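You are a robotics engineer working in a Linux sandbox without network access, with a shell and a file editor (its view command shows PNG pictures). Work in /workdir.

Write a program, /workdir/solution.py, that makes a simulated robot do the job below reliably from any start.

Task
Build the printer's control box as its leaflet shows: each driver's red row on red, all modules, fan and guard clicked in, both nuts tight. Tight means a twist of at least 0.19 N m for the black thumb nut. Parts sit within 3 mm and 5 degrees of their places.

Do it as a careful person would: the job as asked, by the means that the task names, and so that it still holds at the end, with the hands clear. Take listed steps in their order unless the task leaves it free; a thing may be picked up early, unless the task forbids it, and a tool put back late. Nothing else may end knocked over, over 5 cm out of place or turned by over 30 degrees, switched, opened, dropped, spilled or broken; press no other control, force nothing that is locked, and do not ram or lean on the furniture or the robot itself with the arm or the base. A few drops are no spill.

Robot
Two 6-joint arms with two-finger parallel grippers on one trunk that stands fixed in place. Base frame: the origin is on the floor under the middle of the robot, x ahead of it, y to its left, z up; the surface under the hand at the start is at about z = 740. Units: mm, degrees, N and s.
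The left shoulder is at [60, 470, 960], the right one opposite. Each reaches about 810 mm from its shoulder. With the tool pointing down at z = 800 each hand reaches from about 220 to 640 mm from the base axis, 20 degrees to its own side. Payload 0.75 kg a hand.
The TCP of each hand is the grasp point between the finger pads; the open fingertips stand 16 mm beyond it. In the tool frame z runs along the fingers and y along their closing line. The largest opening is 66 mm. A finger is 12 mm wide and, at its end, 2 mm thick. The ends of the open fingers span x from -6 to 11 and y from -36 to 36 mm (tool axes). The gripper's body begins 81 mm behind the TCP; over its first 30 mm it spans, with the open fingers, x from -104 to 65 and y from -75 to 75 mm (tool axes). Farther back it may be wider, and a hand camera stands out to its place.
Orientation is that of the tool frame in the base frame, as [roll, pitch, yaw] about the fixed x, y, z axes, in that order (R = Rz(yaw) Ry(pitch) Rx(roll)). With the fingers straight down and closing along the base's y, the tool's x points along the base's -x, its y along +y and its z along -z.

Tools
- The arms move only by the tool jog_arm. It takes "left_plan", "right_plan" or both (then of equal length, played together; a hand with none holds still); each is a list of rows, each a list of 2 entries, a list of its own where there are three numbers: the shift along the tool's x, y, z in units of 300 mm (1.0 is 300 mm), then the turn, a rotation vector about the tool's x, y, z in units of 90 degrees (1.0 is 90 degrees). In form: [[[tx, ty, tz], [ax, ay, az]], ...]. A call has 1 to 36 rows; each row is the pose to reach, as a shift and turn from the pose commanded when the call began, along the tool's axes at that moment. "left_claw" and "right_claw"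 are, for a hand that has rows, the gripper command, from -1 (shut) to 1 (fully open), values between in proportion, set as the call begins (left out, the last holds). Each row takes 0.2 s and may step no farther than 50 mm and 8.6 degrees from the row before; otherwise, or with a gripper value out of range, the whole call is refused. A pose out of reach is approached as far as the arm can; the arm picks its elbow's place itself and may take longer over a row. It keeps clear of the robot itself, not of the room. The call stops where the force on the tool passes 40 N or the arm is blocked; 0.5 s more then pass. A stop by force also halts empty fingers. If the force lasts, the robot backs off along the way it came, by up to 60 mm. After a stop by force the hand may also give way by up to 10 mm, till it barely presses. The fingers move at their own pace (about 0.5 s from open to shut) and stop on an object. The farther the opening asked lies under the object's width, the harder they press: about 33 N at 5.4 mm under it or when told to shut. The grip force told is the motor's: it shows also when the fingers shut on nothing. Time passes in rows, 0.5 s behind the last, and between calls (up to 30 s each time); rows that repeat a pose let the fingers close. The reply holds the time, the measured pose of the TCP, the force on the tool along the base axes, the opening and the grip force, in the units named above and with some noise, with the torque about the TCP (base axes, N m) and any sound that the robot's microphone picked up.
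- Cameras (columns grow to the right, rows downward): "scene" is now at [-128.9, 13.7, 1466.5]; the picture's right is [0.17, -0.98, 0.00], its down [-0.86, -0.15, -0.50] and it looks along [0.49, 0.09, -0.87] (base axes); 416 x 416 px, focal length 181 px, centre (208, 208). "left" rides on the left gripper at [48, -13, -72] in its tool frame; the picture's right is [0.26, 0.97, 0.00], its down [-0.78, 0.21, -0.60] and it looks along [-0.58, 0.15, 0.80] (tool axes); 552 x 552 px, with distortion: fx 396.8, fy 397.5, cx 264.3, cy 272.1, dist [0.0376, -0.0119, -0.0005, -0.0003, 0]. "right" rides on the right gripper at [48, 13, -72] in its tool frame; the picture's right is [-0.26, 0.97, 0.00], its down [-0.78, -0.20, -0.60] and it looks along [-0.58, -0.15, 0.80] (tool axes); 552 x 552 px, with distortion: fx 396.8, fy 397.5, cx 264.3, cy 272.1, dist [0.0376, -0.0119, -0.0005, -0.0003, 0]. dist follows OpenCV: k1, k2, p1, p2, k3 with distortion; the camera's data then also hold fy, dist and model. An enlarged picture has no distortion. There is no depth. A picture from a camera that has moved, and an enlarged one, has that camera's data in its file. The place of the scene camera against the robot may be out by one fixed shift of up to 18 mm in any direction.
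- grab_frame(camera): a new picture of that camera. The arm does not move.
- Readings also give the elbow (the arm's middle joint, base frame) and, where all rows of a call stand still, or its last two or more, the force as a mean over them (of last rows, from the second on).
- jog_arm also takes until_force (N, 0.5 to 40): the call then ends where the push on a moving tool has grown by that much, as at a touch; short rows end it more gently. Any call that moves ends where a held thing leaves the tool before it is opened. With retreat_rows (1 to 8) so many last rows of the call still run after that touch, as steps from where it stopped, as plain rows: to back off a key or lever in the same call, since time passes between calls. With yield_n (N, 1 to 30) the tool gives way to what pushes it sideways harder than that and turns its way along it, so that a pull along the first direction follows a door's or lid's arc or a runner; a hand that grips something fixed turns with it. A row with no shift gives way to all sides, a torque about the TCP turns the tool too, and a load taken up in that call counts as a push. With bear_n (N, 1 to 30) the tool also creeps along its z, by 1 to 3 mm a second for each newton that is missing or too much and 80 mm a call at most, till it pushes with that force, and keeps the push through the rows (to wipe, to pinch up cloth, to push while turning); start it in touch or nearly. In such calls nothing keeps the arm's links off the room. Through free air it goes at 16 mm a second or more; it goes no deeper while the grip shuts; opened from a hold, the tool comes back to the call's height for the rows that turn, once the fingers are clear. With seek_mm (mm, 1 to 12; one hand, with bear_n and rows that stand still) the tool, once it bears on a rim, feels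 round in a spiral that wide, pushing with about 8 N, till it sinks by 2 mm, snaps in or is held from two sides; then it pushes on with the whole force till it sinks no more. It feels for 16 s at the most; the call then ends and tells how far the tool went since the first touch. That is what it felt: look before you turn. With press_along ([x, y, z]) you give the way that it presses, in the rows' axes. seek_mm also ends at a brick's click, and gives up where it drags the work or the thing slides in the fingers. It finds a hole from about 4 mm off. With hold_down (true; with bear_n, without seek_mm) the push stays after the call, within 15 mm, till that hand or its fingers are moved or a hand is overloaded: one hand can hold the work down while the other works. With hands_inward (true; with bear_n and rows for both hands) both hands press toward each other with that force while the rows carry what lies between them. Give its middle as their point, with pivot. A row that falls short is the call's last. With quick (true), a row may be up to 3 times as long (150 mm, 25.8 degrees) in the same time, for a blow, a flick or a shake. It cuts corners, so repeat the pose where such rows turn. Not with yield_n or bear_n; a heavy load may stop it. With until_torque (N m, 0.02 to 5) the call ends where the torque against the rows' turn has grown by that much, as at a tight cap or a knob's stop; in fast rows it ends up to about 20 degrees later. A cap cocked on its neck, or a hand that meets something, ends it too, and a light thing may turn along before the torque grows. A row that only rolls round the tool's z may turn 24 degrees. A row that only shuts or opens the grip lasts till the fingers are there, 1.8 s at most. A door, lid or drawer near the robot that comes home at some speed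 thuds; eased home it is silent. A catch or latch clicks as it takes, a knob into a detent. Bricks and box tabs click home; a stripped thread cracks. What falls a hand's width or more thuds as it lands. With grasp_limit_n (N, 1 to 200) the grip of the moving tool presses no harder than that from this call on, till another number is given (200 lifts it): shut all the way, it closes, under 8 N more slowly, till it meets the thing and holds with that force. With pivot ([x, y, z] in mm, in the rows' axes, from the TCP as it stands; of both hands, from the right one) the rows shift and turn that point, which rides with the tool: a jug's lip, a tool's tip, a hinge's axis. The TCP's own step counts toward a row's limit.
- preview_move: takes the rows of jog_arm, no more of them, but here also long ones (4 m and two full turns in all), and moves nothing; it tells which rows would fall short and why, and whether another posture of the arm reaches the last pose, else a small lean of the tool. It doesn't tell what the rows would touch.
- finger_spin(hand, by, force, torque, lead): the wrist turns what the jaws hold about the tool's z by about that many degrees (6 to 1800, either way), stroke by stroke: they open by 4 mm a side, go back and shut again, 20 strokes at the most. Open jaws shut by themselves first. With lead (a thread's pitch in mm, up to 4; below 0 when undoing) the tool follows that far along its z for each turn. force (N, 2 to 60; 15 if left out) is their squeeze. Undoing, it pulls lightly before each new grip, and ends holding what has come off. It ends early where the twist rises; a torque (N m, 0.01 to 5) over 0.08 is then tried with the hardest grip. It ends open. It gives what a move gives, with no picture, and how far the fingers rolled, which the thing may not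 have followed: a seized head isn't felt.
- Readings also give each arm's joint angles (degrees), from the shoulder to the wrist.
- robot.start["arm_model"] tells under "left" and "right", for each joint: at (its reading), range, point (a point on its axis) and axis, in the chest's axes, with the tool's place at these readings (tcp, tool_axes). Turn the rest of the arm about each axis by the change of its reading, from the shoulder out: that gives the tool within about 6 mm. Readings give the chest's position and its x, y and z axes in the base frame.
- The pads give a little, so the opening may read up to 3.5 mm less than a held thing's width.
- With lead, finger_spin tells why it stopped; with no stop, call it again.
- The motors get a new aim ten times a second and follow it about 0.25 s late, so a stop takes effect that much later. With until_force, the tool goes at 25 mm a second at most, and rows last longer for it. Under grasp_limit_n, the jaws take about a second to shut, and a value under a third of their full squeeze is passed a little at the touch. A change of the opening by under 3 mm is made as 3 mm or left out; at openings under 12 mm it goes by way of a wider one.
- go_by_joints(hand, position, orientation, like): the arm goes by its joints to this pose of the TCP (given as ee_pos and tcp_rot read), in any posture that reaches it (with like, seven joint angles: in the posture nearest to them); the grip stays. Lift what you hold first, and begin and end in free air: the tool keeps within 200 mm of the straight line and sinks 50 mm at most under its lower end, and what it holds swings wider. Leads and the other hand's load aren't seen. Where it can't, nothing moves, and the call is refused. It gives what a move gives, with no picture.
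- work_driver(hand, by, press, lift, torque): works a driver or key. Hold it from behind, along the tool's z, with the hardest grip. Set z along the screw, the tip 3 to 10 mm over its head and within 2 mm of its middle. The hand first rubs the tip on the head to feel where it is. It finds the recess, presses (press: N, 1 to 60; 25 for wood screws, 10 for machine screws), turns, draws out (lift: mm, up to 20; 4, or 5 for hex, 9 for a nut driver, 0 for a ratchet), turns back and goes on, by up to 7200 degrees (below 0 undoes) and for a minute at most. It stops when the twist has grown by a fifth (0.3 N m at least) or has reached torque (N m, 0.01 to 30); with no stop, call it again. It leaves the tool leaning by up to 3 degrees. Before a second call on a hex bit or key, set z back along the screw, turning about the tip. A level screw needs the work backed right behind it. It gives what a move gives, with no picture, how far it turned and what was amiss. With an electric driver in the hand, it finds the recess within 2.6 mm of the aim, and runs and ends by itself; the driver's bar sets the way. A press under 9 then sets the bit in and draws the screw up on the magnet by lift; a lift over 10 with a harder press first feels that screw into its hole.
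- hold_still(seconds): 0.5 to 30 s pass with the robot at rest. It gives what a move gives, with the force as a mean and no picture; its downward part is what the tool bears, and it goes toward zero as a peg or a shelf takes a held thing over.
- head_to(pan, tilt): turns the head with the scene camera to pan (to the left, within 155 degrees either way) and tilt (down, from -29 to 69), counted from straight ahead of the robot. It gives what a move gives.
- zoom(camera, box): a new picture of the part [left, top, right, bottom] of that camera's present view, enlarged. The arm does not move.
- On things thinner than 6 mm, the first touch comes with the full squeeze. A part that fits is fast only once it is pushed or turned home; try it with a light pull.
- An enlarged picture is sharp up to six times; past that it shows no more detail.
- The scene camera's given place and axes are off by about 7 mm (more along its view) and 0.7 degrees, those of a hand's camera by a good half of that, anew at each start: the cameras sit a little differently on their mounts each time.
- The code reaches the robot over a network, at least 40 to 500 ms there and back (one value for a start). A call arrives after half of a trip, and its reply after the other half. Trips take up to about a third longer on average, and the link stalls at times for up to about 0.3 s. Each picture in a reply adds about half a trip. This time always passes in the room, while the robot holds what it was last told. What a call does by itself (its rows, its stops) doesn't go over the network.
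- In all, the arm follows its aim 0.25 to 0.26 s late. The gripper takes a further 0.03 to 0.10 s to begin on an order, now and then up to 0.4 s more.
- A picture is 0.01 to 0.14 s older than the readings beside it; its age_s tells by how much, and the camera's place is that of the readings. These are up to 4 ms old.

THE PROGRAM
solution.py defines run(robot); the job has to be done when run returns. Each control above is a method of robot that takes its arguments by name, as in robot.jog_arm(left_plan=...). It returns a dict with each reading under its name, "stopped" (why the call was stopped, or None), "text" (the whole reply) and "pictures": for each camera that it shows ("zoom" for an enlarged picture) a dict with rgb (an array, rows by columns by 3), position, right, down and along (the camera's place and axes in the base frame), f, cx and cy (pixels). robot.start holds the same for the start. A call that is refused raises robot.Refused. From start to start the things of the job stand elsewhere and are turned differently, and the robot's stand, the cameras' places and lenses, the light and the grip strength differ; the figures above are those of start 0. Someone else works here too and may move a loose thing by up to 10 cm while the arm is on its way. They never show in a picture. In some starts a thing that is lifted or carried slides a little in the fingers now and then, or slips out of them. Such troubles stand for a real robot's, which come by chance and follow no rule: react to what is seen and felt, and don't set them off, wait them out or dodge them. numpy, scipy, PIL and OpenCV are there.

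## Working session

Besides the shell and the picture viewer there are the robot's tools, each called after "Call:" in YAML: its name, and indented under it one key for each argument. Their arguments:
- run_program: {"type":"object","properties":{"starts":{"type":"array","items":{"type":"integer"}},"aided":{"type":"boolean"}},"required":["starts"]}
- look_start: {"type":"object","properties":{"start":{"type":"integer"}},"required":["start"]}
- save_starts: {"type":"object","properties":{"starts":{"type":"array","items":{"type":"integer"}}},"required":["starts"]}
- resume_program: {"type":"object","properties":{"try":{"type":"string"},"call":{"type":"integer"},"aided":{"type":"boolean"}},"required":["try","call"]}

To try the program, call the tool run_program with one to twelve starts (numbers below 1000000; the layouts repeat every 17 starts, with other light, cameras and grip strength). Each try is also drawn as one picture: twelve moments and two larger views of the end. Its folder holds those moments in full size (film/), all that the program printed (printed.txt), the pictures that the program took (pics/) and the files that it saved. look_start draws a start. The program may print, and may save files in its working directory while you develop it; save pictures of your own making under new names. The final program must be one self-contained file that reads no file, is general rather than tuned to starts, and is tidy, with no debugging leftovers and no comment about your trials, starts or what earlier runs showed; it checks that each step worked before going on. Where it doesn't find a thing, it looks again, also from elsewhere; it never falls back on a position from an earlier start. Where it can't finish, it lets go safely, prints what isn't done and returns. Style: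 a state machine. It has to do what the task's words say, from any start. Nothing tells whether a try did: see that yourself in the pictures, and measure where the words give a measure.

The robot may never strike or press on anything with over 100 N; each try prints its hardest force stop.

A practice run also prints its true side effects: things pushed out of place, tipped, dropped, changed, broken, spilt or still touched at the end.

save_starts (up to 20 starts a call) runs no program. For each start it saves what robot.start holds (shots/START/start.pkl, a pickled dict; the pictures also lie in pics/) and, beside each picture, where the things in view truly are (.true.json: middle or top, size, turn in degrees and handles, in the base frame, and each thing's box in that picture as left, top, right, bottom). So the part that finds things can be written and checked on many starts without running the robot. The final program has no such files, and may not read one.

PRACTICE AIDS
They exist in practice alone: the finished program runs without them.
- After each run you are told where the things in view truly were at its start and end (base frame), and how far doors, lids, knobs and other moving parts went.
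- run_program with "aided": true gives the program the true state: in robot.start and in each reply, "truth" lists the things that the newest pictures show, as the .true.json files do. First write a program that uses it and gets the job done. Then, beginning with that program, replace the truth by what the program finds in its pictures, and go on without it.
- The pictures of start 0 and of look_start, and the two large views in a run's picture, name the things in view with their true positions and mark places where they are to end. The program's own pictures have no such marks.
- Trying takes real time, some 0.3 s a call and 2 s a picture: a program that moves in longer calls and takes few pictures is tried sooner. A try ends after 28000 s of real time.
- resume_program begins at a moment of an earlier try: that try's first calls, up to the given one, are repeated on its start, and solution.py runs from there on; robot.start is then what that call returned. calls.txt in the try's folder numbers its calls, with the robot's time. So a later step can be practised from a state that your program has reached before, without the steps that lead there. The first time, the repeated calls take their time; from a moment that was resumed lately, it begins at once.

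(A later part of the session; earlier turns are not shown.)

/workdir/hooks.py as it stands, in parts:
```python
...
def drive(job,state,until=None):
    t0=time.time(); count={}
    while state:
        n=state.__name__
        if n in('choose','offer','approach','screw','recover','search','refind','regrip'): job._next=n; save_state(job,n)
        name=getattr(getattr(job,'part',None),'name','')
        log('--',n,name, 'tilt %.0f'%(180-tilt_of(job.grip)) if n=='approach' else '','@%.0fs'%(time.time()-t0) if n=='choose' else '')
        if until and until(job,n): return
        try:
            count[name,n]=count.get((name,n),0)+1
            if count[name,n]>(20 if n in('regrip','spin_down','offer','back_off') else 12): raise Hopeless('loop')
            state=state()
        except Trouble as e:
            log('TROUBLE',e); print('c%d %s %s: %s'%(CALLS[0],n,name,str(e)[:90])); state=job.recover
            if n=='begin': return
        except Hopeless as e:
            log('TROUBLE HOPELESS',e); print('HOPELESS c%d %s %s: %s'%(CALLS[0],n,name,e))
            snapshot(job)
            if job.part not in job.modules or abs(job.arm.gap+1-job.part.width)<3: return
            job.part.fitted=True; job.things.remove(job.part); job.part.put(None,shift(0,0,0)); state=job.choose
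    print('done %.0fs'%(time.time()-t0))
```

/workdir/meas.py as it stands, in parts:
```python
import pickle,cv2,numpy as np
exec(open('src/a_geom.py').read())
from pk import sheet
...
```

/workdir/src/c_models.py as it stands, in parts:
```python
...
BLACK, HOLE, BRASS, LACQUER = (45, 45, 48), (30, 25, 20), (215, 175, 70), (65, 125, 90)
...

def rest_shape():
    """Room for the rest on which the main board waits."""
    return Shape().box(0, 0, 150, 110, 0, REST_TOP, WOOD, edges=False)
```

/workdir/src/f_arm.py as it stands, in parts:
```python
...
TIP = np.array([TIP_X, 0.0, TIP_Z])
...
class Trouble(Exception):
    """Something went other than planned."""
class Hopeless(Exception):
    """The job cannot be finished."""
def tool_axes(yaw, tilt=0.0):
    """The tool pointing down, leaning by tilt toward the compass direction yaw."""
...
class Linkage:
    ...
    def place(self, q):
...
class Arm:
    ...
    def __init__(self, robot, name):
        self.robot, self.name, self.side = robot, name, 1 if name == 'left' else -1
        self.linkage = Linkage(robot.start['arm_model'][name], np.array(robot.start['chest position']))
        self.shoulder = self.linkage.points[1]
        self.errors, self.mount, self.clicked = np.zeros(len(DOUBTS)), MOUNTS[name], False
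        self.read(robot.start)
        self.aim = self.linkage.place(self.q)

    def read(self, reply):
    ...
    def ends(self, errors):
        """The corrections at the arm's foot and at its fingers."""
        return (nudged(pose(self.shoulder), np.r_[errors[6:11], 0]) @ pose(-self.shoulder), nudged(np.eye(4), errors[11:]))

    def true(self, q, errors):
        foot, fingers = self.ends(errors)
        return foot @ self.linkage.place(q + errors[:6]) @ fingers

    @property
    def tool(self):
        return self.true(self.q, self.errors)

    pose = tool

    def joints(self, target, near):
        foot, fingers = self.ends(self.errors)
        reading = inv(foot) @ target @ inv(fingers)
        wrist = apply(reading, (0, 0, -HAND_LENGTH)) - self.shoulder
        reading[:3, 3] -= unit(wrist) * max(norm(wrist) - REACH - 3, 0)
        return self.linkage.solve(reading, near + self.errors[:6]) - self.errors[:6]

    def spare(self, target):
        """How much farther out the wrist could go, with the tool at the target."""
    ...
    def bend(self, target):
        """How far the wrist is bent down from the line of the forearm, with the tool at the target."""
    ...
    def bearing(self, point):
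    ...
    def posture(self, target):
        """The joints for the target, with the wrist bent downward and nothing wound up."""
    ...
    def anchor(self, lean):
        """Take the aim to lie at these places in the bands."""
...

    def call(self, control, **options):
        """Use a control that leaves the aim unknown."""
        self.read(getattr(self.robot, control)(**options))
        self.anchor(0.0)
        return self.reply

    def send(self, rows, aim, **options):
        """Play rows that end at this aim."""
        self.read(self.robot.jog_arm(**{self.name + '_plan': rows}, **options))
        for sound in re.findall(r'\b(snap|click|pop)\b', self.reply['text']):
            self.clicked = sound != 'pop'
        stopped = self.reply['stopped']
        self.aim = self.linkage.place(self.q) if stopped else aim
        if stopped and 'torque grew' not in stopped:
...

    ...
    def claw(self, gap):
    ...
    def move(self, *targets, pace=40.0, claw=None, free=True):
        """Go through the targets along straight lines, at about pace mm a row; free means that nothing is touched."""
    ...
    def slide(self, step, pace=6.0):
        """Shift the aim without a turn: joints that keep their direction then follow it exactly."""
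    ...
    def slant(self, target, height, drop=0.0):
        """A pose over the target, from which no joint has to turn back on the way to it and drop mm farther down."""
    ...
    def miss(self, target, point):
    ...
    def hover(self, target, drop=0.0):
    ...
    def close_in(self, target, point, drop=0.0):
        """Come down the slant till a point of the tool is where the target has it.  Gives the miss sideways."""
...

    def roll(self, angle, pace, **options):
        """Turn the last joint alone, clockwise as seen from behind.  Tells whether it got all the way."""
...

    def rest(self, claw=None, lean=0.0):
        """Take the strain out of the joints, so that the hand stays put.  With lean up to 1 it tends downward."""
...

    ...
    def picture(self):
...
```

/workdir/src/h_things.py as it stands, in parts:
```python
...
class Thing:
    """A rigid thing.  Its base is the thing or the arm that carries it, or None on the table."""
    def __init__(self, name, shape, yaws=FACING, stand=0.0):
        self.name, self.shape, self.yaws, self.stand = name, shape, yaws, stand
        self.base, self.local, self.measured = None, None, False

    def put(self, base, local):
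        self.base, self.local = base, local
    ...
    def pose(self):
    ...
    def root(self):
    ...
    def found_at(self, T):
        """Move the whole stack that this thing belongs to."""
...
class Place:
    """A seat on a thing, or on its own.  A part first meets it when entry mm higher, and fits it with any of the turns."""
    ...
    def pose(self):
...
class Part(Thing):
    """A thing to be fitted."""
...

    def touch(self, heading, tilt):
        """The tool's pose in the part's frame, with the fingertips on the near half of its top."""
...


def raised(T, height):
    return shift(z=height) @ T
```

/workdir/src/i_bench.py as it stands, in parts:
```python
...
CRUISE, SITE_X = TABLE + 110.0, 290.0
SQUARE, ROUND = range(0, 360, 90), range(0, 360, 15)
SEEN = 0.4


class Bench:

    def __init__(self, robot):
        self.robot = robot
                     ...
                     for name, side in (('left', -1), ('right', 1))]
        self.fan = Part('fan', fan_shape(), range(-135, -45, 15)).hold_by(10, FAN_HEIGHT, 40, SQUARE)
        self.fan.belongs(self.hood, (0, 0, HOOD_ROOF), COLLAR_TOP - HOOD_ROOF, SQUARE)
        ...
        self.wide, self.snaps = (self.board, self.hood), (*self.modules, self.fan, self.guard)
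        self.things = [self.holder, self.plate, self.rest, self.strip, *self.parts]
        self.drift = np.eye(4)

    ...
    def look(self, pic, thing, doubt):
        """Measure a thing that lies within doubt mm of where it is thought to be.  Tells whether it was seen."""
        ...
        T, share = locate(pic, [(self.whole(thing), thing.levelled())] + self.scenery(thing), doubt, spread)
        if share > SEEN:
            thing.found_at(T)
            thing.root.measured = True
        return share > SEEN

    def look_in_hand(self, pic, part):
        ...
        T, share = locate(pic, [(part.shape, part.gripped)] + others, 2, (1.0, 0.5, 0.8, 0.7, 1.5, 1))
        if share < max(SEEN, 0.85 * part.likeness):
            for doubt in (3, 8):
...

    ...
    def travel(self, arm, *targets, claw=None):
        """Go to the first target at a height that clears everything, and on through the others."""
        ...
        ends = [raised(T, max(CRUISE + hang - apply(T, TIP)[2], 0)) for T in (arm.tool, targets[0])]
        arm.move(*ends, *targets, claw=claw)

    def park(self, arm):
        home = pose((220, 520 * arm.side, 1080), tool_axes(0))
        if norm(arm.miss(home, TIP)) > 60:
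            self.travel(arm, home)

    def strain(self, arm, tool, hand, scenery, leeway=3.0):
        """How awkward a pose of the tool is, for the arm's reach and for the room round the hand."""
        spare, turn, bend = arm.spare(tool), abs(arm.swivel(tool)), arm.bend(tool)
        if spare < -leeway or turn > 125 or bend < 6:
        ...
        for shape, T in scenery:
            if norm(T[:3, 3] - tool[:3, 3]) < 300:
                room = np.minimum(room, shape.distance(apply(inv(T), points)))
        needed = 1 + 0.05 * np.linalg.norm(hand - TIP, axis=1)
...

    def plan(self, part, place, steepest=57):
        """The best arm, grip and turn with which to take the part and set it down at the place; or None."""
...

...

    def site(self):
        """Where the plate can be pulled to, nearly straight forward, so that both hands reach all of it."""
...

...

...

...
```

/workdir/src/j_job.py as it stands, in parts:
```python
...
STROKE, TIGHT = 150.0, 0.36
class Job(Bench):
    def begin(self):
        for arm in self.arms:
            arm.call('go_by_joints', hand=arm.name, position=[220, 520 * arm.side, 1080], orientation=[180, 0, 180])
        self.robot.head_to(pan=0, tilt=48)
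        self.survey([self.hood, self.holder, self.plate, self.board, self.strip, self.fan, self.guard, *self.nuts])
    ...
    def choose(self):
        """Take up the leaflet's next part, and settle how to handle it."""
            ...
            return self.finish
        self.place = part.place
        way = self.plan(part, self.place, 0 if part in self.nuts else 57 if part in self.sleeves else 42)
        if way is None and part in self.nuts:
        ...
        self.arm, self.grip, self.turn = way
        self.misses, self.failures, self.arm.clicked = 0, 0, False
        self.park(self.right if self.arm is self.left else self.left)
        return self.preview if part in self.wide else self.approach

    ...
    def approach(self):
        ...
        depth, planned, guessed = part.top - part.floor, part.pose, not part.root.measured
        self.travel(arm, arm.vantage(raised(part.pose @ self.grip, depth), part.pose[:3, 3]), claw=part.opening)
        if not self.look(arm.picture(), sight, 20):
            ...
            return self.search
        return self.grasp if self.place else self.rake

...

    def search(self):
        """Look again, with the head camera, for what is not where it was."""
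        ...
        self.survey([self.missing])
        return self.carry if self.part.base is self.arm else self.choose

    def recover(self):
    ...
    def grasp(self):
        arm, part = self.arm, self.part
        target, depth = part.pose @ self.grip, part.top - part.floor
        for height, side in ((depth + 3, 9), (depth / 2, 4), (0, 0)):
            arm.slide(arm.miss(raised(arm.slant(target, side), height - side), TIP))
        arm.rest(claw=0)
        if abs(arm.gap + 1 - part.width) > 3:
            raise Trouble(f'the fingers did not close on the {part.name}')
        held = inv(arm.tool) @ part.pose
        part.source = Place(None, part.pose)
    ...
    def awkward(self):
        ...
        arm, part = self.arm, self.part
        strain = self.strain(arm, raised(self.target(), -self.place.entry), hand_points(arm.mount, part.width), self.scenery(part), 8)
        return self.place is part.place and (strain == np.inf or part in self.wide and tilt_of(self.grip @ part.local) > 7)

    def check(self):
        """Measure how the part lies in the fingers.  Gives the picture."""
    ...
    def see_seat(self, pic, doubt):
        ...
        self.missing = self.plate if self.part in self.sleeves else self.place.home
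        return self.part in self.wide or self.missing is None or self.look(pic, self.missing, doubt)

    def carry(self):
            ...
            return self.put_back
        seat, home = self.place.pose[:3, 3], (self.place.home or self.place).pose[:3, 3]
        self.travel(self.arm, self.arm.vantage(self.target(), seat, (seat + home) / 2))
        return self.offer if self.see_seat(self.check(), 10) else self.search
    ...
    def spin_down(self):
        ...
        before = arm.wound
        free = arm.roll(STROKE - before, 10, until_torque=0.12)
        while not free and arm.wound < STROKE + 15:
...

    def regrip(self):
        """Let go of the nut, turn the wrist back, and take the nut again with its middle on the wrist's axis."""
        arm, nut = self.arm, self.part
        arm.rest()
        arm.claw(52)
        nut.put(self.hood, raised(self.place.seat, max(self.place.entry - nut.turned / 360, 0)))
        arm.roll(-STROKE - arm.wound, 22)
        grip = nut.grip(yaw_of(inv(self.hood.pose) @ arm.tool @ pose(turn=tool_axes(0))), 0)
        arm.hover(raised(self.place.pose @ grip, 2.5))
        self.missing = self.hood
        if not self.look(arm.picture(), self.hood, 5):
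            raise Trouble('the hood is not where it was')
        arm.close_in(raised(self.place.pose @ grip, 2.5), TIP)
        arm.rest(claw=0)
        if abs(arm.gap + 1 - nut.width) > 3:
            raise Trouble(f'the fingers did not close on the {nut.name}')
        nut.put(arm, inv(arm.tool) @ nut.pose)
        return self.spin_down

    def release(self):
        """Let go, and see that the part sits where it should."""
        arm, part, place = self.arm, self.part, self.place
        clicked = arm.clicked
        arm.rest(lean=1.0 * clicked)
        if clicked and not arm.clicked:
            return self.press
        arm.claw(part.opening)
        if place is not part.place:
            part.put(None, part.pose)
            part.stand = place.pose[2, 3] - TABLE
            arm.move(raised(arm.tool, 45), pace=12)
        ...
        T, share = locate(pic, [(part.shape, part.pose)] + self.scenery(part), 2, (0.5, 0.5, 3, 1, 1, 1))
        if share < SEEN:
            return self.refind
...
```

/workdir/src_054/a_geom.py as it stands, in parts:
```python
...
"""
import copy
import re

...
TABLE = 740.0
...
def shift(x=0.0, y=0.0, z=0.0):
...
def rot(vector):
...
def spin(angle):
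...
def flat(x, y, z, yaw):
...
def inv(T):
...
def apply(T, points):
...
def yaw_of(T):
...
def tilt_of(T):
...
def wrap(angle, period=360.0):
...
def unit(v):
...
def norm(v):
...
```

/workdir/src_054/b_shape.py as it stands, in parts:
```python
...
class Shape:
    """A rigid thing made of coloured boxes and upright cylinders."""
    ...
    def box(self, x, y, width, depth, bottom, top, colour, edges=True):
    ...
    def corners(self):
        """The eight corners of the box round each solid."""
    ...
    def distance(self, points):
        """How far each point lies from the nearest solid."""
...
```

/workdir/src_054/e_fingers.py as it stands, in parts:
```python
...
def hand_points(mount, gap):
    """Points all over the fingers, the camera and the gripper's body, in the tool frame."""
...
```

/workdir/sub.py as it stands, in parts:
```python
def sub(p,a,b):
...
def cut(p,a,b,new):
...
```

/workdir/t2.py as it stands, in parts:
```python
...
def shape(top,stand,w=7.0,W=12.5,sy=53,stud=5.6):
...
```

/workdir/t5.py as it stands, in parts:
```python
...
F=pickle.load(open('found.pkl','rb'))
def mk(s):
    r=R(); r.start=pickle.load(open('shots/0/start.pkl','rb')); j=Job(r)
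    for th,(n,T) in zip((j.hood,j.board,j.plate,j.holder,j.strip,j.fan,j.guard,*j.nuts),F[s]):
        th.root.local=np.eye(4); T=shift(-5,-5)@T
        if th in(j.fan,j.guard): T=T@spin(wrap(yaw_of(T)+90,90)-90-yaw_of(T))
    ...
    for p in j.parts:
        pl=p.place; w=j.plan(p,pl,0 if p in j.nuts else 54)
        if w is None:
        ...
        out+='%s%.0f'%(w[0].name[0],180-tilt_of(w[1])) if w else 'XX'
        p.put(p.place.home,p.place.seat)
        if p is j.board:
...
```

View /workdir/pics/m.png

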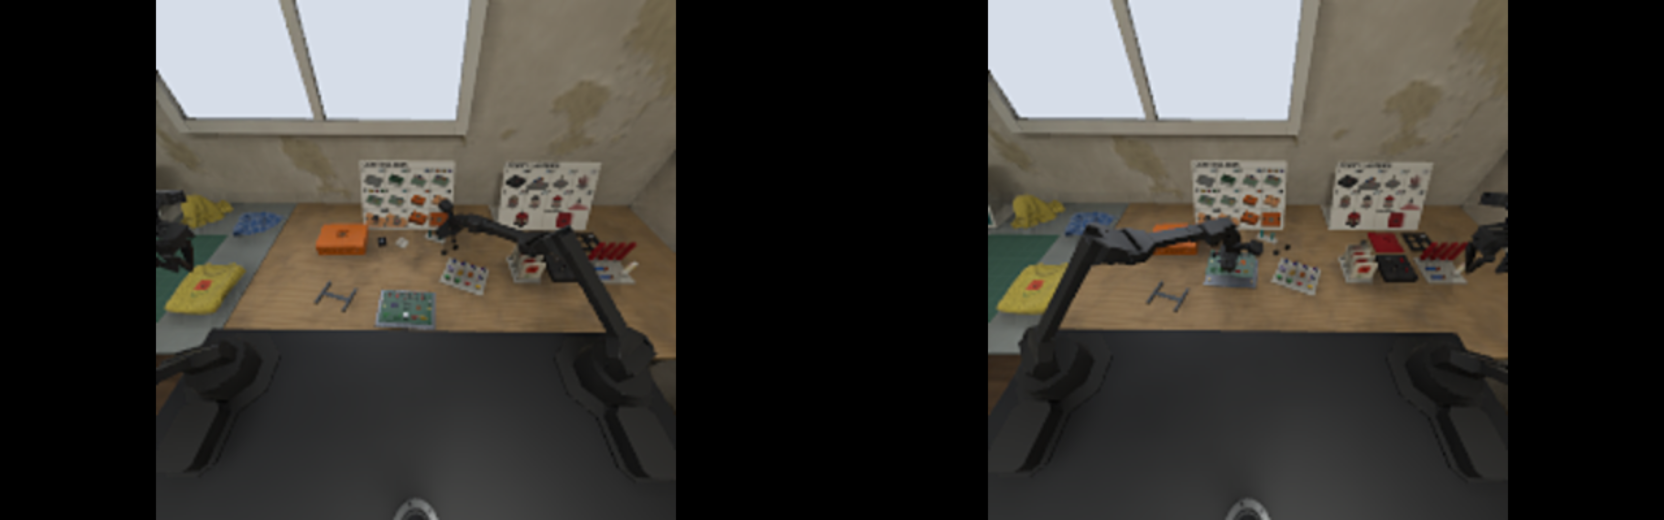

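```bash
cd /workdir; python - <<'E'
from sub import *
sub('src/c_models.py','''def rest_shape():''','''def stand_shape():
    """The front of the platform that the robot stands on."""
    return Shape().box(-40, 0, 400, 1300, 0, 95, BLACK, edges=False)


def rest_shape():''')
sub('src/i_bench.py','''        self.things = [self.holder, self.plate, self.rest, self.strip, *self.parts]''',
'''        self.things = [Thing('stand', stand_shape()).put(None, shift(z=TABLE)), self.holder, self.plate, self.rest, self.strip, *self.parts]''')
sub('src/i_bench.py','''            if norm(T[:3, 3] - tool[:3, 3]) < 300:
''','''            if shape.distance(apply(inv(T), [tool[:3, 3]]))[0] < 170:
''')
sub('src/i_bench.py','SEEN = 0.4\n','')
sub('src/h_things.py','''        self.base, self.local, self.measured = None, None, False
''','''        self.base, self.local, self.measured = None, None, False
        self.enough = 0.4  # the share of its edges that a picture has to show
''')
sub('src/i_bench.py','''        if share > SEEN:
            thing.found_at(T)
            thing.root.measured = True
        return share > SEEN''','''        if share > thing.enough:
            thing.found_at(T)
            thing.root.measured = True
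        return share > thing.enough''')
sub('src/i_bench.py','max(SEEN, 0.85 * part.likeness)','max(part.enough, 0.85 * part.likeness)')
sub('src/i_bench.py','''        if share > SEEN:
            part.local''','''        if share > part.enough - 0.05:
            part.local''')
sub('src/i_bench.py','''        return share > SEEN''','''        return share > part.enough - 0.05''')
sub('src/i_bench.py','''        self.fan = Part(''','''        for nut in self.nuts:
            nut.enough = 0.3
        self.fan = Part(''')
sub('src/i_bench.py','''        arm.move(*ends, *targets, claw=claw)

    def park(self, arm):
        home = pose((220, 520 * arm.side, 1080), tool_axes(0))
        if norm(arm.miss(home, TIP)) > 60:
            self.travel(arm, home)
''','''        arm.move(*ends, *targets, claw=claw)
        if norm(arm.miss(targets[-1], TIP)) > 35:
            arm.move(raised(arm.tool, 60))
            arm.go_home()
            arm.move(ends[1], *targets)

    def park(self, arm):
        if norm(arm.miss(arm.home, TIP)) > 60:
            self.travel(arm, arm.home)
''')
sub('src/f_arm.py','''        self.shoulder = self.linkage.points[1]
''','''        self.shoulder, self.home = self.linkage.points[1], pose((220, 520 * self.side, 1080), tool_axes(0))
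''')
cut('src/f_arm.py','    def call(self','    def send(','''    def go_home(self):
        """Go out of the way by the joints, which also unwinds the wrist."""
        like = np.insert(self.posture(self.home), 2, 0).tolist()
        self.read(self.robot.go_by_joints(hand=self.name, position=self.home[:3, 3].tolist(), orientation=[180, 0, 180], like=like))
        self.anchor(0.0)

''')
cut('src/f_arm.py','    def roll(self','    def rest(','''    def roll(self, angle, pace, lead=0.0, **options):
        """Turn the last joint, clockwise as seen from behind, and advance by lead.  Tells whether it got all the way."""
        count = int(abs(angle) / pace) + 1
        shares = np.minimum(np.arange(1, count + 3) / count, 1).tolist()
        self.send([[[0, 0, lead / 300 * share], [0, 0, angle / 90 * share]] for share in shares], self.aim @ flat(0, 0, lead, angle), **options)
        return not self.reply['stopped']

''')
cut('src/i_bench.py','    def plan(self','    def site(','''    def plan(self, part, place, steepest):
        """The cheapest way to take the part and set it down at the place."""
        best = Way(np.inf, None, None, None, None)
        scenery = self.scenery(part)
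        for arm in self.arms:
            hand = hand_points(arm.mount, part.opening)
            for tilt in range(0, steepest + 1, 3):
                if 0.3 * tilt > best.cost:
                    break
                there = {}
                for heading in part.headings:
                    grip = part.grip(heading, tilt)
                    here = self.strain(arm, part.pose @ grip, hand, scenery, part.leeway) + 0.3 * tilt
                    for turn in place.turns if here < best.cost else ():
                        key = (heading + turn) % 360
                        if key not in there:
                            there[key] = self.strain(arm, place.pose @ spin(turn) @ grip, hand, scenery)
                        if here + there[key] < best.cost:
                            best = Way(here + there[key], arm, grip, place, turn)
        return best

    def free_spots(self, part):
        """Clear spots on the table from which an upright hand can take the part on to its seat, the nearest first."""
        def spare(arm, point):
            return arm.spare(pose(point, tool_axes(0)))

        seat = part.place.pose[:3, 3]
        arms = [arm for arm in self.arms if spare(arm, seat) > min(max(spare(other, seat) for other in self.arms) - 1, 15)]
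        points = np.array([(x, y, TABLE) for x in range(270, 600, 30) for y in range(-300, 360, 30)])
        room = np.min([shape.distance(apply(inv(T), points)) for shape, T in self.scenery(part)], axis=0)
        clear = points[room > 45 + 1.4 * np.abs(part.shape.corners()[..., :2]).max()]
        return sorted((point for point in clear if max(spare(arm, point) for arm in arms) > 25), key=lambda point: norm(point - part.pose[:3, 3]))

    def plan_stage(self, part):
        """The cheapest way to set the part down where it can be gripped better."""
        places = [Place(None, flat(*point, -90), 0, ROUND) for point in self.free_spots(part)[:12:2]]
        return min([self.plan(part, place, 57) for place in places] + [NO_WAY], key=lambda way: way.cost)

    def plan_fetch(self, part):
        """The cheapest rough grip, askew or on its near half, by which a far part can be dragged nearer."""
        best, scenery = NO_WAY, self.scenery(part)
        for arm in self.arms:
            hand = hand_points(arm.mount, 66)
            for swerve, share, tilt in itertools.product(range(-40, 41, 5), (0, 0.1, 0.2, 0.3), range(24, 49, 3)):
                heading = arm.bearing(part.pose[:3, 3]) - yaw_of(part.pose) + swerve
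                askew = np.abs(wrap(heading - np.array(part.headings))).min()
                grip = shift(*rot((0, 0, heading)) @ (-share * part.width, 0, 0)) @ part.grip(heading, tilt)
                cost = self.strain(arm, part.pose @ grip, hand, scenery, part.leeway) + 0.3 * (tilt + askew) + share * (15 + 1.5 * askew)
                if cost < best.cost:
                    best = Way(cost, arm, grip, None, 0)
        return best

''')
sub('src/i_bench.py','best = Way(np.inf, None, None, None, None)\n        scenery = self.scenery(part)','best, scenery = NO_WAY, self.scenery(part)')
sub('src/i_bench.py','''SQUARE, ROUND = range(0, 360, 90), range(0, 360, 15)
''','''SQUARE, ROUND = range(0, 360, 90), range(0, 360, 15)
# A way to handle a part: its cost, the arm, the tool's pose on the part, the place to take it to and its turn there.
Way = collections.namedtuple('Way', 'cost arm grip place turn')
NO_WAY = Way(np.inf, None, None, None, 0)
''')
sub('src/a_geom.py','import copy\n','import collections\nimport copy\nimport itertools\n')
cut('src/h_things.py','    def touch(self','def raised','''    @property
    def leeway(self):
        """How far out of reach it may seem to lie, and still be worth a closer look."""
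        return 3.0 if self.root.measured else 25.0


''')
# ---- job
sub('src/j_job.py','''            arm.call('go_by_joints', hand=arm.name, position=[220, 520 * arm.side, 1080], orientation=[180, 0, 180])
''','''            arm.go_home()
''')
cut('src/j_job.py','        self.place = part.place\n','        self.misses, self.failures, self.arm.clicked','''        way = self.plan(part, part.place, 0 if part in self.nuts else 45 if part in self.modules else 30)
        if way is NO_WAY and part not in self.modules:
            way = self.plan_stage(part)
        if way is NO_WAY and part.base is None:
            way = self.plan_fetch(part)
        if way is NO_WAY:
            raise Hopeless(f'the {part.name} is out of reach')
        _, self.arm, self.grip, self.place, self.turn = way
''')
sub('src/j_job.py','return self.preview if part in self.wide else self.approach','return self.preview if part in self.wide and self.place is part.place else self.approach')
sub('src/j_job.py','''part.pose[:3, 3]), claw=part.opening)''','''part.pose[:3, 3]), claw=part.opening if self.place else 66)''')
cut('src/j_job.py','        return self.grasp if self.place else self.rake','    def search(','''        return self.grasp if self.place else self.fetch

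    def close_on(self):
        """Come down round the part, and shut the fingers."""
        arm, part = self.arm, self.part
        target, depth = part.pose @ self.grip, part.top - part.floor
        for height, side in ((depth + 3, 9), (depth / 2, 4), (0, 0)):
            arm.slide(arm.miss(raised(arm.slant(target, side), height - side), TIP))
        arm.rest(claw=0)

    def fetch(self):
        """Drag a part nearer that lies too far off for a good grip."""
        arm, part = self.arm, self.part
        self.close_on()
        if arm.gap > part.width / 2:
            pull = shift(*45 * unit((arm.shoulder - part.pose[:3, 3]) * (1, 1, 0)))
            arm.move(raised(pull @ arm.tool, 2), pace=6, free=False)
            part.found_at(pull @ part.pose)
            arm.rest()
        arm.claw(66)
        arm.move(raised(arm.tool, 45), pace=12)
        return self.search

''')
sub('src/j_job.py','''        return self.carry if self.part.base is self.arm else self.choose
''','''        return self.retake if self.part.turned else self.carry if self.part.base is self.arm else self.choose
''')
sub('src/j_job.py','''        target, depth = part.pose @ self.grip, part.top - part.floor
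        for height, side in ((depth + 3, 9), (depth / 2, 4), (0, 0)):
            arm.slide(arm.miss(raised(arm.slant(target, side), height - side), TIP))
        arm.rest(claw=0)
        if abs(arm.gap + 1 - part.width) > 3:
            raise Trouble(f'the fingers did not close on the {part.name}')
        held''','''        self.close_on()
        if abs(arm.gap + 1 - part.width) > 3:
            raise Trouble(f'the fingers did not close on the {part.name}')
        held''')
cut('src/j_job.py','        strain = self.strain(arm, raised(self.target()','    def check(','''        tool, shifted = raised(self.target(), -self.place.entry), tilt_of(self.grip @ part.local)
        return self.place is part.place and (arm.spare(tool) < -6 or arm.bend(tool) < 2 or shifted > (7 if part in self.wide else 25))

''')
sub('src/j_job.py','''        return self.part in self.wide or self.missing is None or self.look''','''        return self.part in self.wide or self.place.home is None or self.look''')
sub('src/j_job.py','''        seat, home = self.place.pose[:3, 3], (self.place.home or self.place).pose[:3, 3]
''','''        if self.place.home is None:
            self.travel(self.arm, raised(self.target(), 50))
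            return self.offer
        seat, home = self.place.pose[:3, 3], self.place.home.pose[:3, 3]
''')
sub('src/j_job.py','free = arm.roll(STROKE - before, 10, until_torque=0.12)','free = arm.roll(STROKE - before, 10, 1.2, until_torque=0.12)')
cut('src/j_job.py','    def regrip(','    def release(','''    def regrip(self):
        """Let go of the nut, and turn the wrist back."""
        arm, nut = self.arm, self.part
        arm.rest()
        arm.claw(52)
        nut.put(self.hood, raised(self.place.seat, max(self.place.entry - nut.turned / 360, 0)))
        arm.roll(-STROKE - arm.wound, 22)
        self.misses = 0
        return self.retake

    def retake(self):
        """Take the nut again, with its middle on the wrist's axis."""
        arm, nut = self.arm, self.part
        grip = raised(nut.grip(arm.bearing(nut.pose[:3, 3]) + STROKE - yaw_of(nut.pose), 0), 2.5)
        if norm(arm.miss(self.place.pose @ grip, TIP)) > 70:
            self.travel(arm, raised(self.place.pose @ grip, 60), claw=52)
        arm.hover(self.place.pose @ grip)
        pic, self.missing = arm.picture(), self.hood
        if not (self.look(pic, self.hood, 4) or self.look(pic, self.hood, 20)):
            return self.search
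        if arm.close_in(self.place.pose @ grip, TIP) > 1.4 + 0.3 * self.misses:
            self.misses += 1
            return self.retake
        arm.rest(claw=0, lean=0.7)
        if abs(arm.gap + 1 - nut.width) > 3:
            raise Trouble(f'the fingers did not close on the {nut.name}')
        nut.put(arm, inv(arm.tool) @ nut.pose)
        return self.spin_down

''')
sub('src/j_job.py','if share < SEEN:','if share < part.enough:')
sub('hooks.py',"'regrip','spin_down','offer','back_off'","'regrip','retake','spin_down','offer','back_off'")
sub('hooks.py',"(20 if n in","(30 if n in")
sub('hooks.py',"'tilt %.0f'%(180-tilt_of(job.grip)) if","'%s tilt %.0f %s'%(job.arm.name[0],180-tilt_of(job.grip),'' if job.place is job.part.place else 'stage' if job.place else 'fetch') if")
E
sed -i 's/retry|rake/retry|fetch/' S
python - <<'E'
import re
s=open('/workdir/t5.py').read()
i=s.index("        pl=p.place;"); k=s.index("        p.put(p.place.home")
s=s[:i]+'''        p.root.measured=True; out+=' '
        for _ in range(3):
            try: j.park=lambda a:None; j.choose()
            except Hopeless: out+='XX'; break
            out+='%s%.0f'%(j.arm.name[0],180-tilt_of(j.grip))
            if j.place is p.place: break
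            if j.place: out+='>(%d,%d)'%tuple(j.place.pose[:2,3]); p.put(None,j.place.pose@spin(j.turn))
            else: out+='F'; p.local=shift(*45*unit((j.arm.shoulder-p.pose[:3,3])*(1,1,0)))@p.local
        p.fitted=True
'''+s[k:]
s=s.replace("th.root.local=np.eye(4); T=shift(-5,-5)@T","th.root.local=np.eye(4); T=shift(*DR[s])@T")
s=s.replace("def mk(s):","DR=[(-6,-3),(3,-2),(-9,-5),(-9,3),(-3,-12),(-7,1),(-5,-7),(0,-11),(-18,-5),(-1,-7),(2,11),(-26,8),(1,6),(0,6),(-8,4),(-24,-11),(-13,-3)]\ndef mk(s):")
open('/workdir/t5.py','w').write(s)
E
python t5.py 0 1 2 3 4 5 6 7 8 9 10 11 12 13 14 15 16 2>&1 | cut -c1-250
```

```text
0  l0 (y30 sw9 yaw-84) r18 r12 r3 r0 r0 r0 r0 r6 r0 r0 r6 r0 r30 r30 l9 r36>(450,90)l0 r15>(570,-300)r0 l42>(450,90)l0 l48Fl42>(540,180)l3 12s
1  l0 (y38 sw3 yaw-80) r24 r15 r6 r0 r0 r0 r0 r9 r0 r0 r9 r0 r30 r48>(480,120)l0 l21 r24Fr24Fr24F r21>(570,-270)r0 l30 l39Fl30 10s
2  l0 (y31 sw15 yaw-83) r18 r12 r3 r0 r0 r0 r0 r6 r0 r0 r6 r0 r30 r48>(450,90)l3 l9 r36>(450,90)l0 r15>(330,-180)r0 l30 l39>(510,150)l3 7s
3  l0 (y58 sw15 yaw-95) r24 r15 r9 r0 r0 r0 r3 r15 r0 r0 r18 r9 r27 r30 l24 r42>(450,90)l0 r18>(540,-180)r0 l27 l39>(510,150)l3 9s
4  l0 (y38 sw15 yaw-89) r21 r12 r3 r0 r0 r0 r0 r9 r0 r0 r9 r3 r30 r30 l18 r42>(450,90)l0 r9>(330,-210)r0 l30 l39Fl30 5s
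5  l0 (y59 sw12 yaw-92) r27 r18 r9 r0 r0 r0 r3 r15 r0 r0 r15 r9 r30 r36>(420,90)l0 l12 r39>(450,90)l0 r12>(570,-300)r0 l24 l48>(540,180)l3 5s
6  l0 (y52 sw15 yaw-91) r24 r15 r6 r0 r0 r0 r3 r12 r0 r0 r15 r6 r27 r30 l24 r42>(450,90)l0 r21>(300,-240)r0 l15 l42>(450,90)l3 6s
7  l0 (y48 sw9 yaw-91) r24 r15 r6 r0 r0 r0 r0 r12 r0 r0 r12 r6 r30 r48>(420,60)l0 l21 r42>(450,90)l0 r24>(570,-240)r0 l3 l30 10s
8  l0 (y57 sw0 yaw-85) r27 r18 r9 r3 r0 r0 r3 r15 r0 r0 r15 r6 r30 r48>(540,-180)r0 l12 r42>(450,90)l0 r0 l21 l36>(570,270)l3 9s
9  l0 (y43 sw15 yaw-83) r24 r15 r6 r0 r0 r0 r0 r12 r0 r0 r9 r3 r30 l39>(420,90)l0 l9 r36>(450,90)l0 r27>(570,-270)r0 l45>(270,240)l0 l30 16s
10  l0 (y32 sw15 yaw-87) r18 r12 r3 r0 r0 r0 r0 r9 r0 r0 r9 r0 r30 r36>(420,90)l0 l9 r42>(450,90)l0 r48>(570,-300)r0 l30 l48Fl45>(450,90)l3 12s
11  l0 (y37 sw15 yaw-88) r21 r12 r3 r0 r0 r0 r0 r9 r0 r0 r9 r0 r39>(420,60)l0 r51>(570,-240)r0 l6 r42>(450,90)l0 r15>(570,-300)r0 l30 l36>(570,240)l3 10s
12  l0 (y47 sw6 yaw-89) r24 r15 r6 r0 r0 r0 r0 r12 r0 r0 r12 r3 r21 r18 l18 r39>(450,90)l0 r39Fr24>(570,-270)r0 l21 l39Fl30 10s
13  l0 (y30 sw3 yaw-81) r21 r12 r3 r0 r0 r0 r0 r6 r0 r0 r6 r0 r39>(420,60)l0 r48>(570,-240)r0 l9 r36>(450,90)l0 r18>(570,-300)r0 l30 l48>(540,180)l3 10s
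14  l0 (y48 sw15 yaw-88) r24 r15 r6 r0 r0 r0 r0 r12 r0 r0 r12 r3 r30 r48>(540,-270)r0 l6 r42>(450,90)l0 r0 l30 l42Fl30 4s
15  l0 (y87 sw9 yaw-93) r30 r24 r15 r9 r0 r0 r12 r21 r0 r0 r21 r15 r30 r39>(420,60)l0 l9 r42>(450,90)l0 r12>(540,-210)r0 l27 l42Fl30 5s
16  l0 (y21 sw15 yaw-85) r15 r9 r0 r0 r0 r0 r0 r6 r0 r0 r6 r0 r30 r39>(300,-150)r0 l12 r39>(450,90)l0 r9>(330,-150)r0 l24 l30 8s
```

```bash
cd /workdir && ls && wc -l src/*.py && cat B && cat hooks.py
```

```text
B
L
S
dev.py
fit0.pkl
found.pkl
hooks.py
k1.py
k2.py
k3.py
k4.py
k5.py
k6.py
k7.py
k9.py
lib0.py
m1.py
m2.py
m3.py
m4.py
m5.py
meas.py
mont.py
old_i_job.py
ortho.py
par.json
pics
pk.py
plot.py
pmodels.py
runs
s1.py
s2.py
shots
solution.py
src
src_054
st.py
start0
sub.py
t1.py
t2.py
t3.py
t4.py
t5.py
t6.py
t7.py
t8.py
tab.py
vs.py
x1.py
x2.py
x3.py
x4.py
x5.py
x5_base.py
x6.py
x7.py
x8.py
x9.py
   89 src/a_geom.py
  115 src/b_shape.py
  144 src/c_models.py
  268 src/d_vision.py
   75 src/e_fingers.py
  303 src/f_arm.py
   64 src/g_survey.py
   87 src/h_things.py
  235 src/i_bench.py
  322 src/j_job.py
 1702 total
#!/bin/bash
# B RUN CALL [extra python]  -> resume build ; B -> fresh build
cd /workdir
if [ -z "$1" ] || [ "$1" = "-" ]; then (cat src/*.py hooks.py; echo "$2"; echo "def run(robot):
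    job=JOB[0]=Job(Counting(robot)); drive(job,job.begin,globals().get('UNTIL'))") > solution.py
else (cat src/*.py hooks.py; echo "RESUME=('$( [ -d runs/$1 ] && echo $1 || basename $(ls -d runs/$1*|tail -1))',$2)"; echo "$3"; cat x9.py) > solution.py; fi
python -c "import solution" && rm -f log.txt

# ======== development hooks (not part of the final program)
import pickle,io,os,sys,time
np.set_printoptions(precision=2,suppress=True,linewidth=200)
SHOTS=[]; CALLS=[0]; TRUTH=[]; JOB=[None]; FOCUS=[]
_LOG=open('log.txt','w',buffering=1)
def log(*a): print(*a,file=_LOG)
class Counting:
    def __init__(s,r): s.__dict__['r']=r
    def __getattr__(s,k):
        v=getattr(s.r,k)
        if k in('start','Refused') or not callable(v): return v
        def f(**a):
            CALLS[0]+=1; r=v(**a)
            extra=[l for l in r['text'].split('\n') if not l.startswith(('time_s','left_','right_','chest','head pan','left joints','right joints','stops so far'))]
            if k!='zoom' and extra: log('   <%d %s>'%(CALLS[0],k),' | '.join(extra)[:700])
            if 'truth' in r: TRUTH[:]=r['truth']
            return r
        return f
def draw(pic,things,im=None,col=(0,255,255)):
    if im is None: im=pic.rgb.copy(); im[pic.clear==0,2]|=48
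    try:
        P=visible_edges(pic,things,4)[0]
        for u in pic.project(things[0][1],P): im[int(round(u[1])),int(round(u[0]))]=col
    except Exception as e: pass
    return im
def keep(im,text=''):
    im=np.ascontiguousarray(im); cv2.putText(im,'%d c%d %s'%(len(SHOTS),CALLS[0],text),(3,14),0,.5,(255,255,0),1)
    cv2.imwrite('v%03d.jpg'%len(SHOTS),im[...,::-1],[1,93]); SHOTS.append(1); return len(SHOTS)-1
_locate=locate
def locate(pic,things,doubt,spread,*a,**k):
    t0=time.time(); T,s=_locate(pic,things,doubt,spread,*a,**k); t0=time.time()-t0
    n=keep(draw(pic,[(things[0][0],T)]+list(things[1:])),'%.2f'%s)
    log('   v%d c%d %s doubt %g share %.2f moved'%(n,CALLS[0],sys._getframe(1).f_code.co_name,doubt,s),between(things[0][1],T),'%.1fs'%t0)
    return T,s
def _wrap(name):
    f=getattr(Arm,name)
    def g(s,*a,**k):
        try: return f(s,*a,**k)
        finally:
            held=[t for t in JOB[0].things if t.base is s] if JOB[0] else []
            x=''
            if name=='move': x='err %s'%between(a[-1],s.tool)
            elif name=='close_in': FOCUS[:]=a; x='miss %s askew %s'%(s.miss(*a[:2]),between(a[0],s.tool)[3:])
            elif a: x=str(a[0])
            if held and JOB[0].place and norm(JOB[0].proud())<80: x+=' proud %s'%JOB[0].proud()
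            if name=='roll': x+=' q %.1f twist %.2f'%(s.q[5],s.twist)
            log(' c%d %s %s %s F%s gap %.1f/%.0f'%(CALLS[0],s.name[0],name,x,np.round(s.force,0),s.gap,s.reply[s.name+'_grip_force']))
    setattr(Arm,name,g)
for _n in ('wiggle','move','slide','roll','close_in','rest','claw'): _wrap(_n)
_GL={}
def _globals():
    if not _GL:
        for k,m in enumerate(MODULES): _GL['m%d'%k]=m
        _GL['DRIVER']=DRIVER
        for k,v in list(globals().items()):
            if isinstance(v,type) and v.__module__==__name__: _GL['c'+k]=v
    return _GL
def save_state(job,name):
    class P(pickle.Pickler):
        def persistent_id(s,o):
            if isinstance(o,Counting): return 'robot'
            for k,v in _globals().items():
                if o is v: return k
    with open('state_%d.pkl'%CALLS[0],'wb') as f: P(f).dump((job,CALLS[0]))
    log('== state',name,'at call',CALLS[0])
def load_state(path,robot):
    class U(pickle.Unpickler):
        def persistent_load(s,k): return robot if k=='robot' else _globals()[k]
    job,CALLS[0]=U(open(path,'rb')).load(); JOB[0]=job; return job

def snapshot(job):
    for a in job.arms: keep(a.picture().rgb.copy(),a.name)
    for a in job.arms: job.park(a)
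    keep(job.overview().rgb.copy())
def drive(job,state,until=None):
    t0=time.time(); count={}
    while state:
        n=state.__name__
        if n in('choose','offer','approach','screw','recover','search','refind','regrip'): job._next=n; save_state(job,n)
        name=getattr(getattr(job,'part',None),'name','')
        log('--',n,name, '%s tilt %.0f %s'%(job.arm.name[0],180-tilt_of(job.grip),'' if job.place is job.part.place else 'stage' if job.place else 'fetch') if n=='approach' else '','@%.0fs'%(time.time()-t0) if n=='choose' else '')
        if until and until(job,n): return
        try:
            count[name,n]=count.get((name,n),0)+1
            if count[name,n]>(30 if n in('regrip','retake','spin_down','offer','back_off') else 12): raise Hopeless('loop')
            state=state()
        except Trouble as e:
            log('TROUBLE',e); print('c%d %s %s: %s'%(CALLS[0],n,name,str(e)[:90])); state=job.recover
            if n=='begin': return
        except Hopeless as e:
            log('TROUBLE HOPELESS',e); print('HOPELESS c%d %s %s: %s'%(CALLS[0],n,name,e))
            snapshot(job)
            if job.part not in job.modules or abs(job.arm.gap+1-job.part.width)<3: return
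            job.part.fitted=True; job.things.remove(job.part); job.part.put(None,shift(0,0,0)); state=job.choose
    print('done %.0fs'%(time.time()-t0))
```

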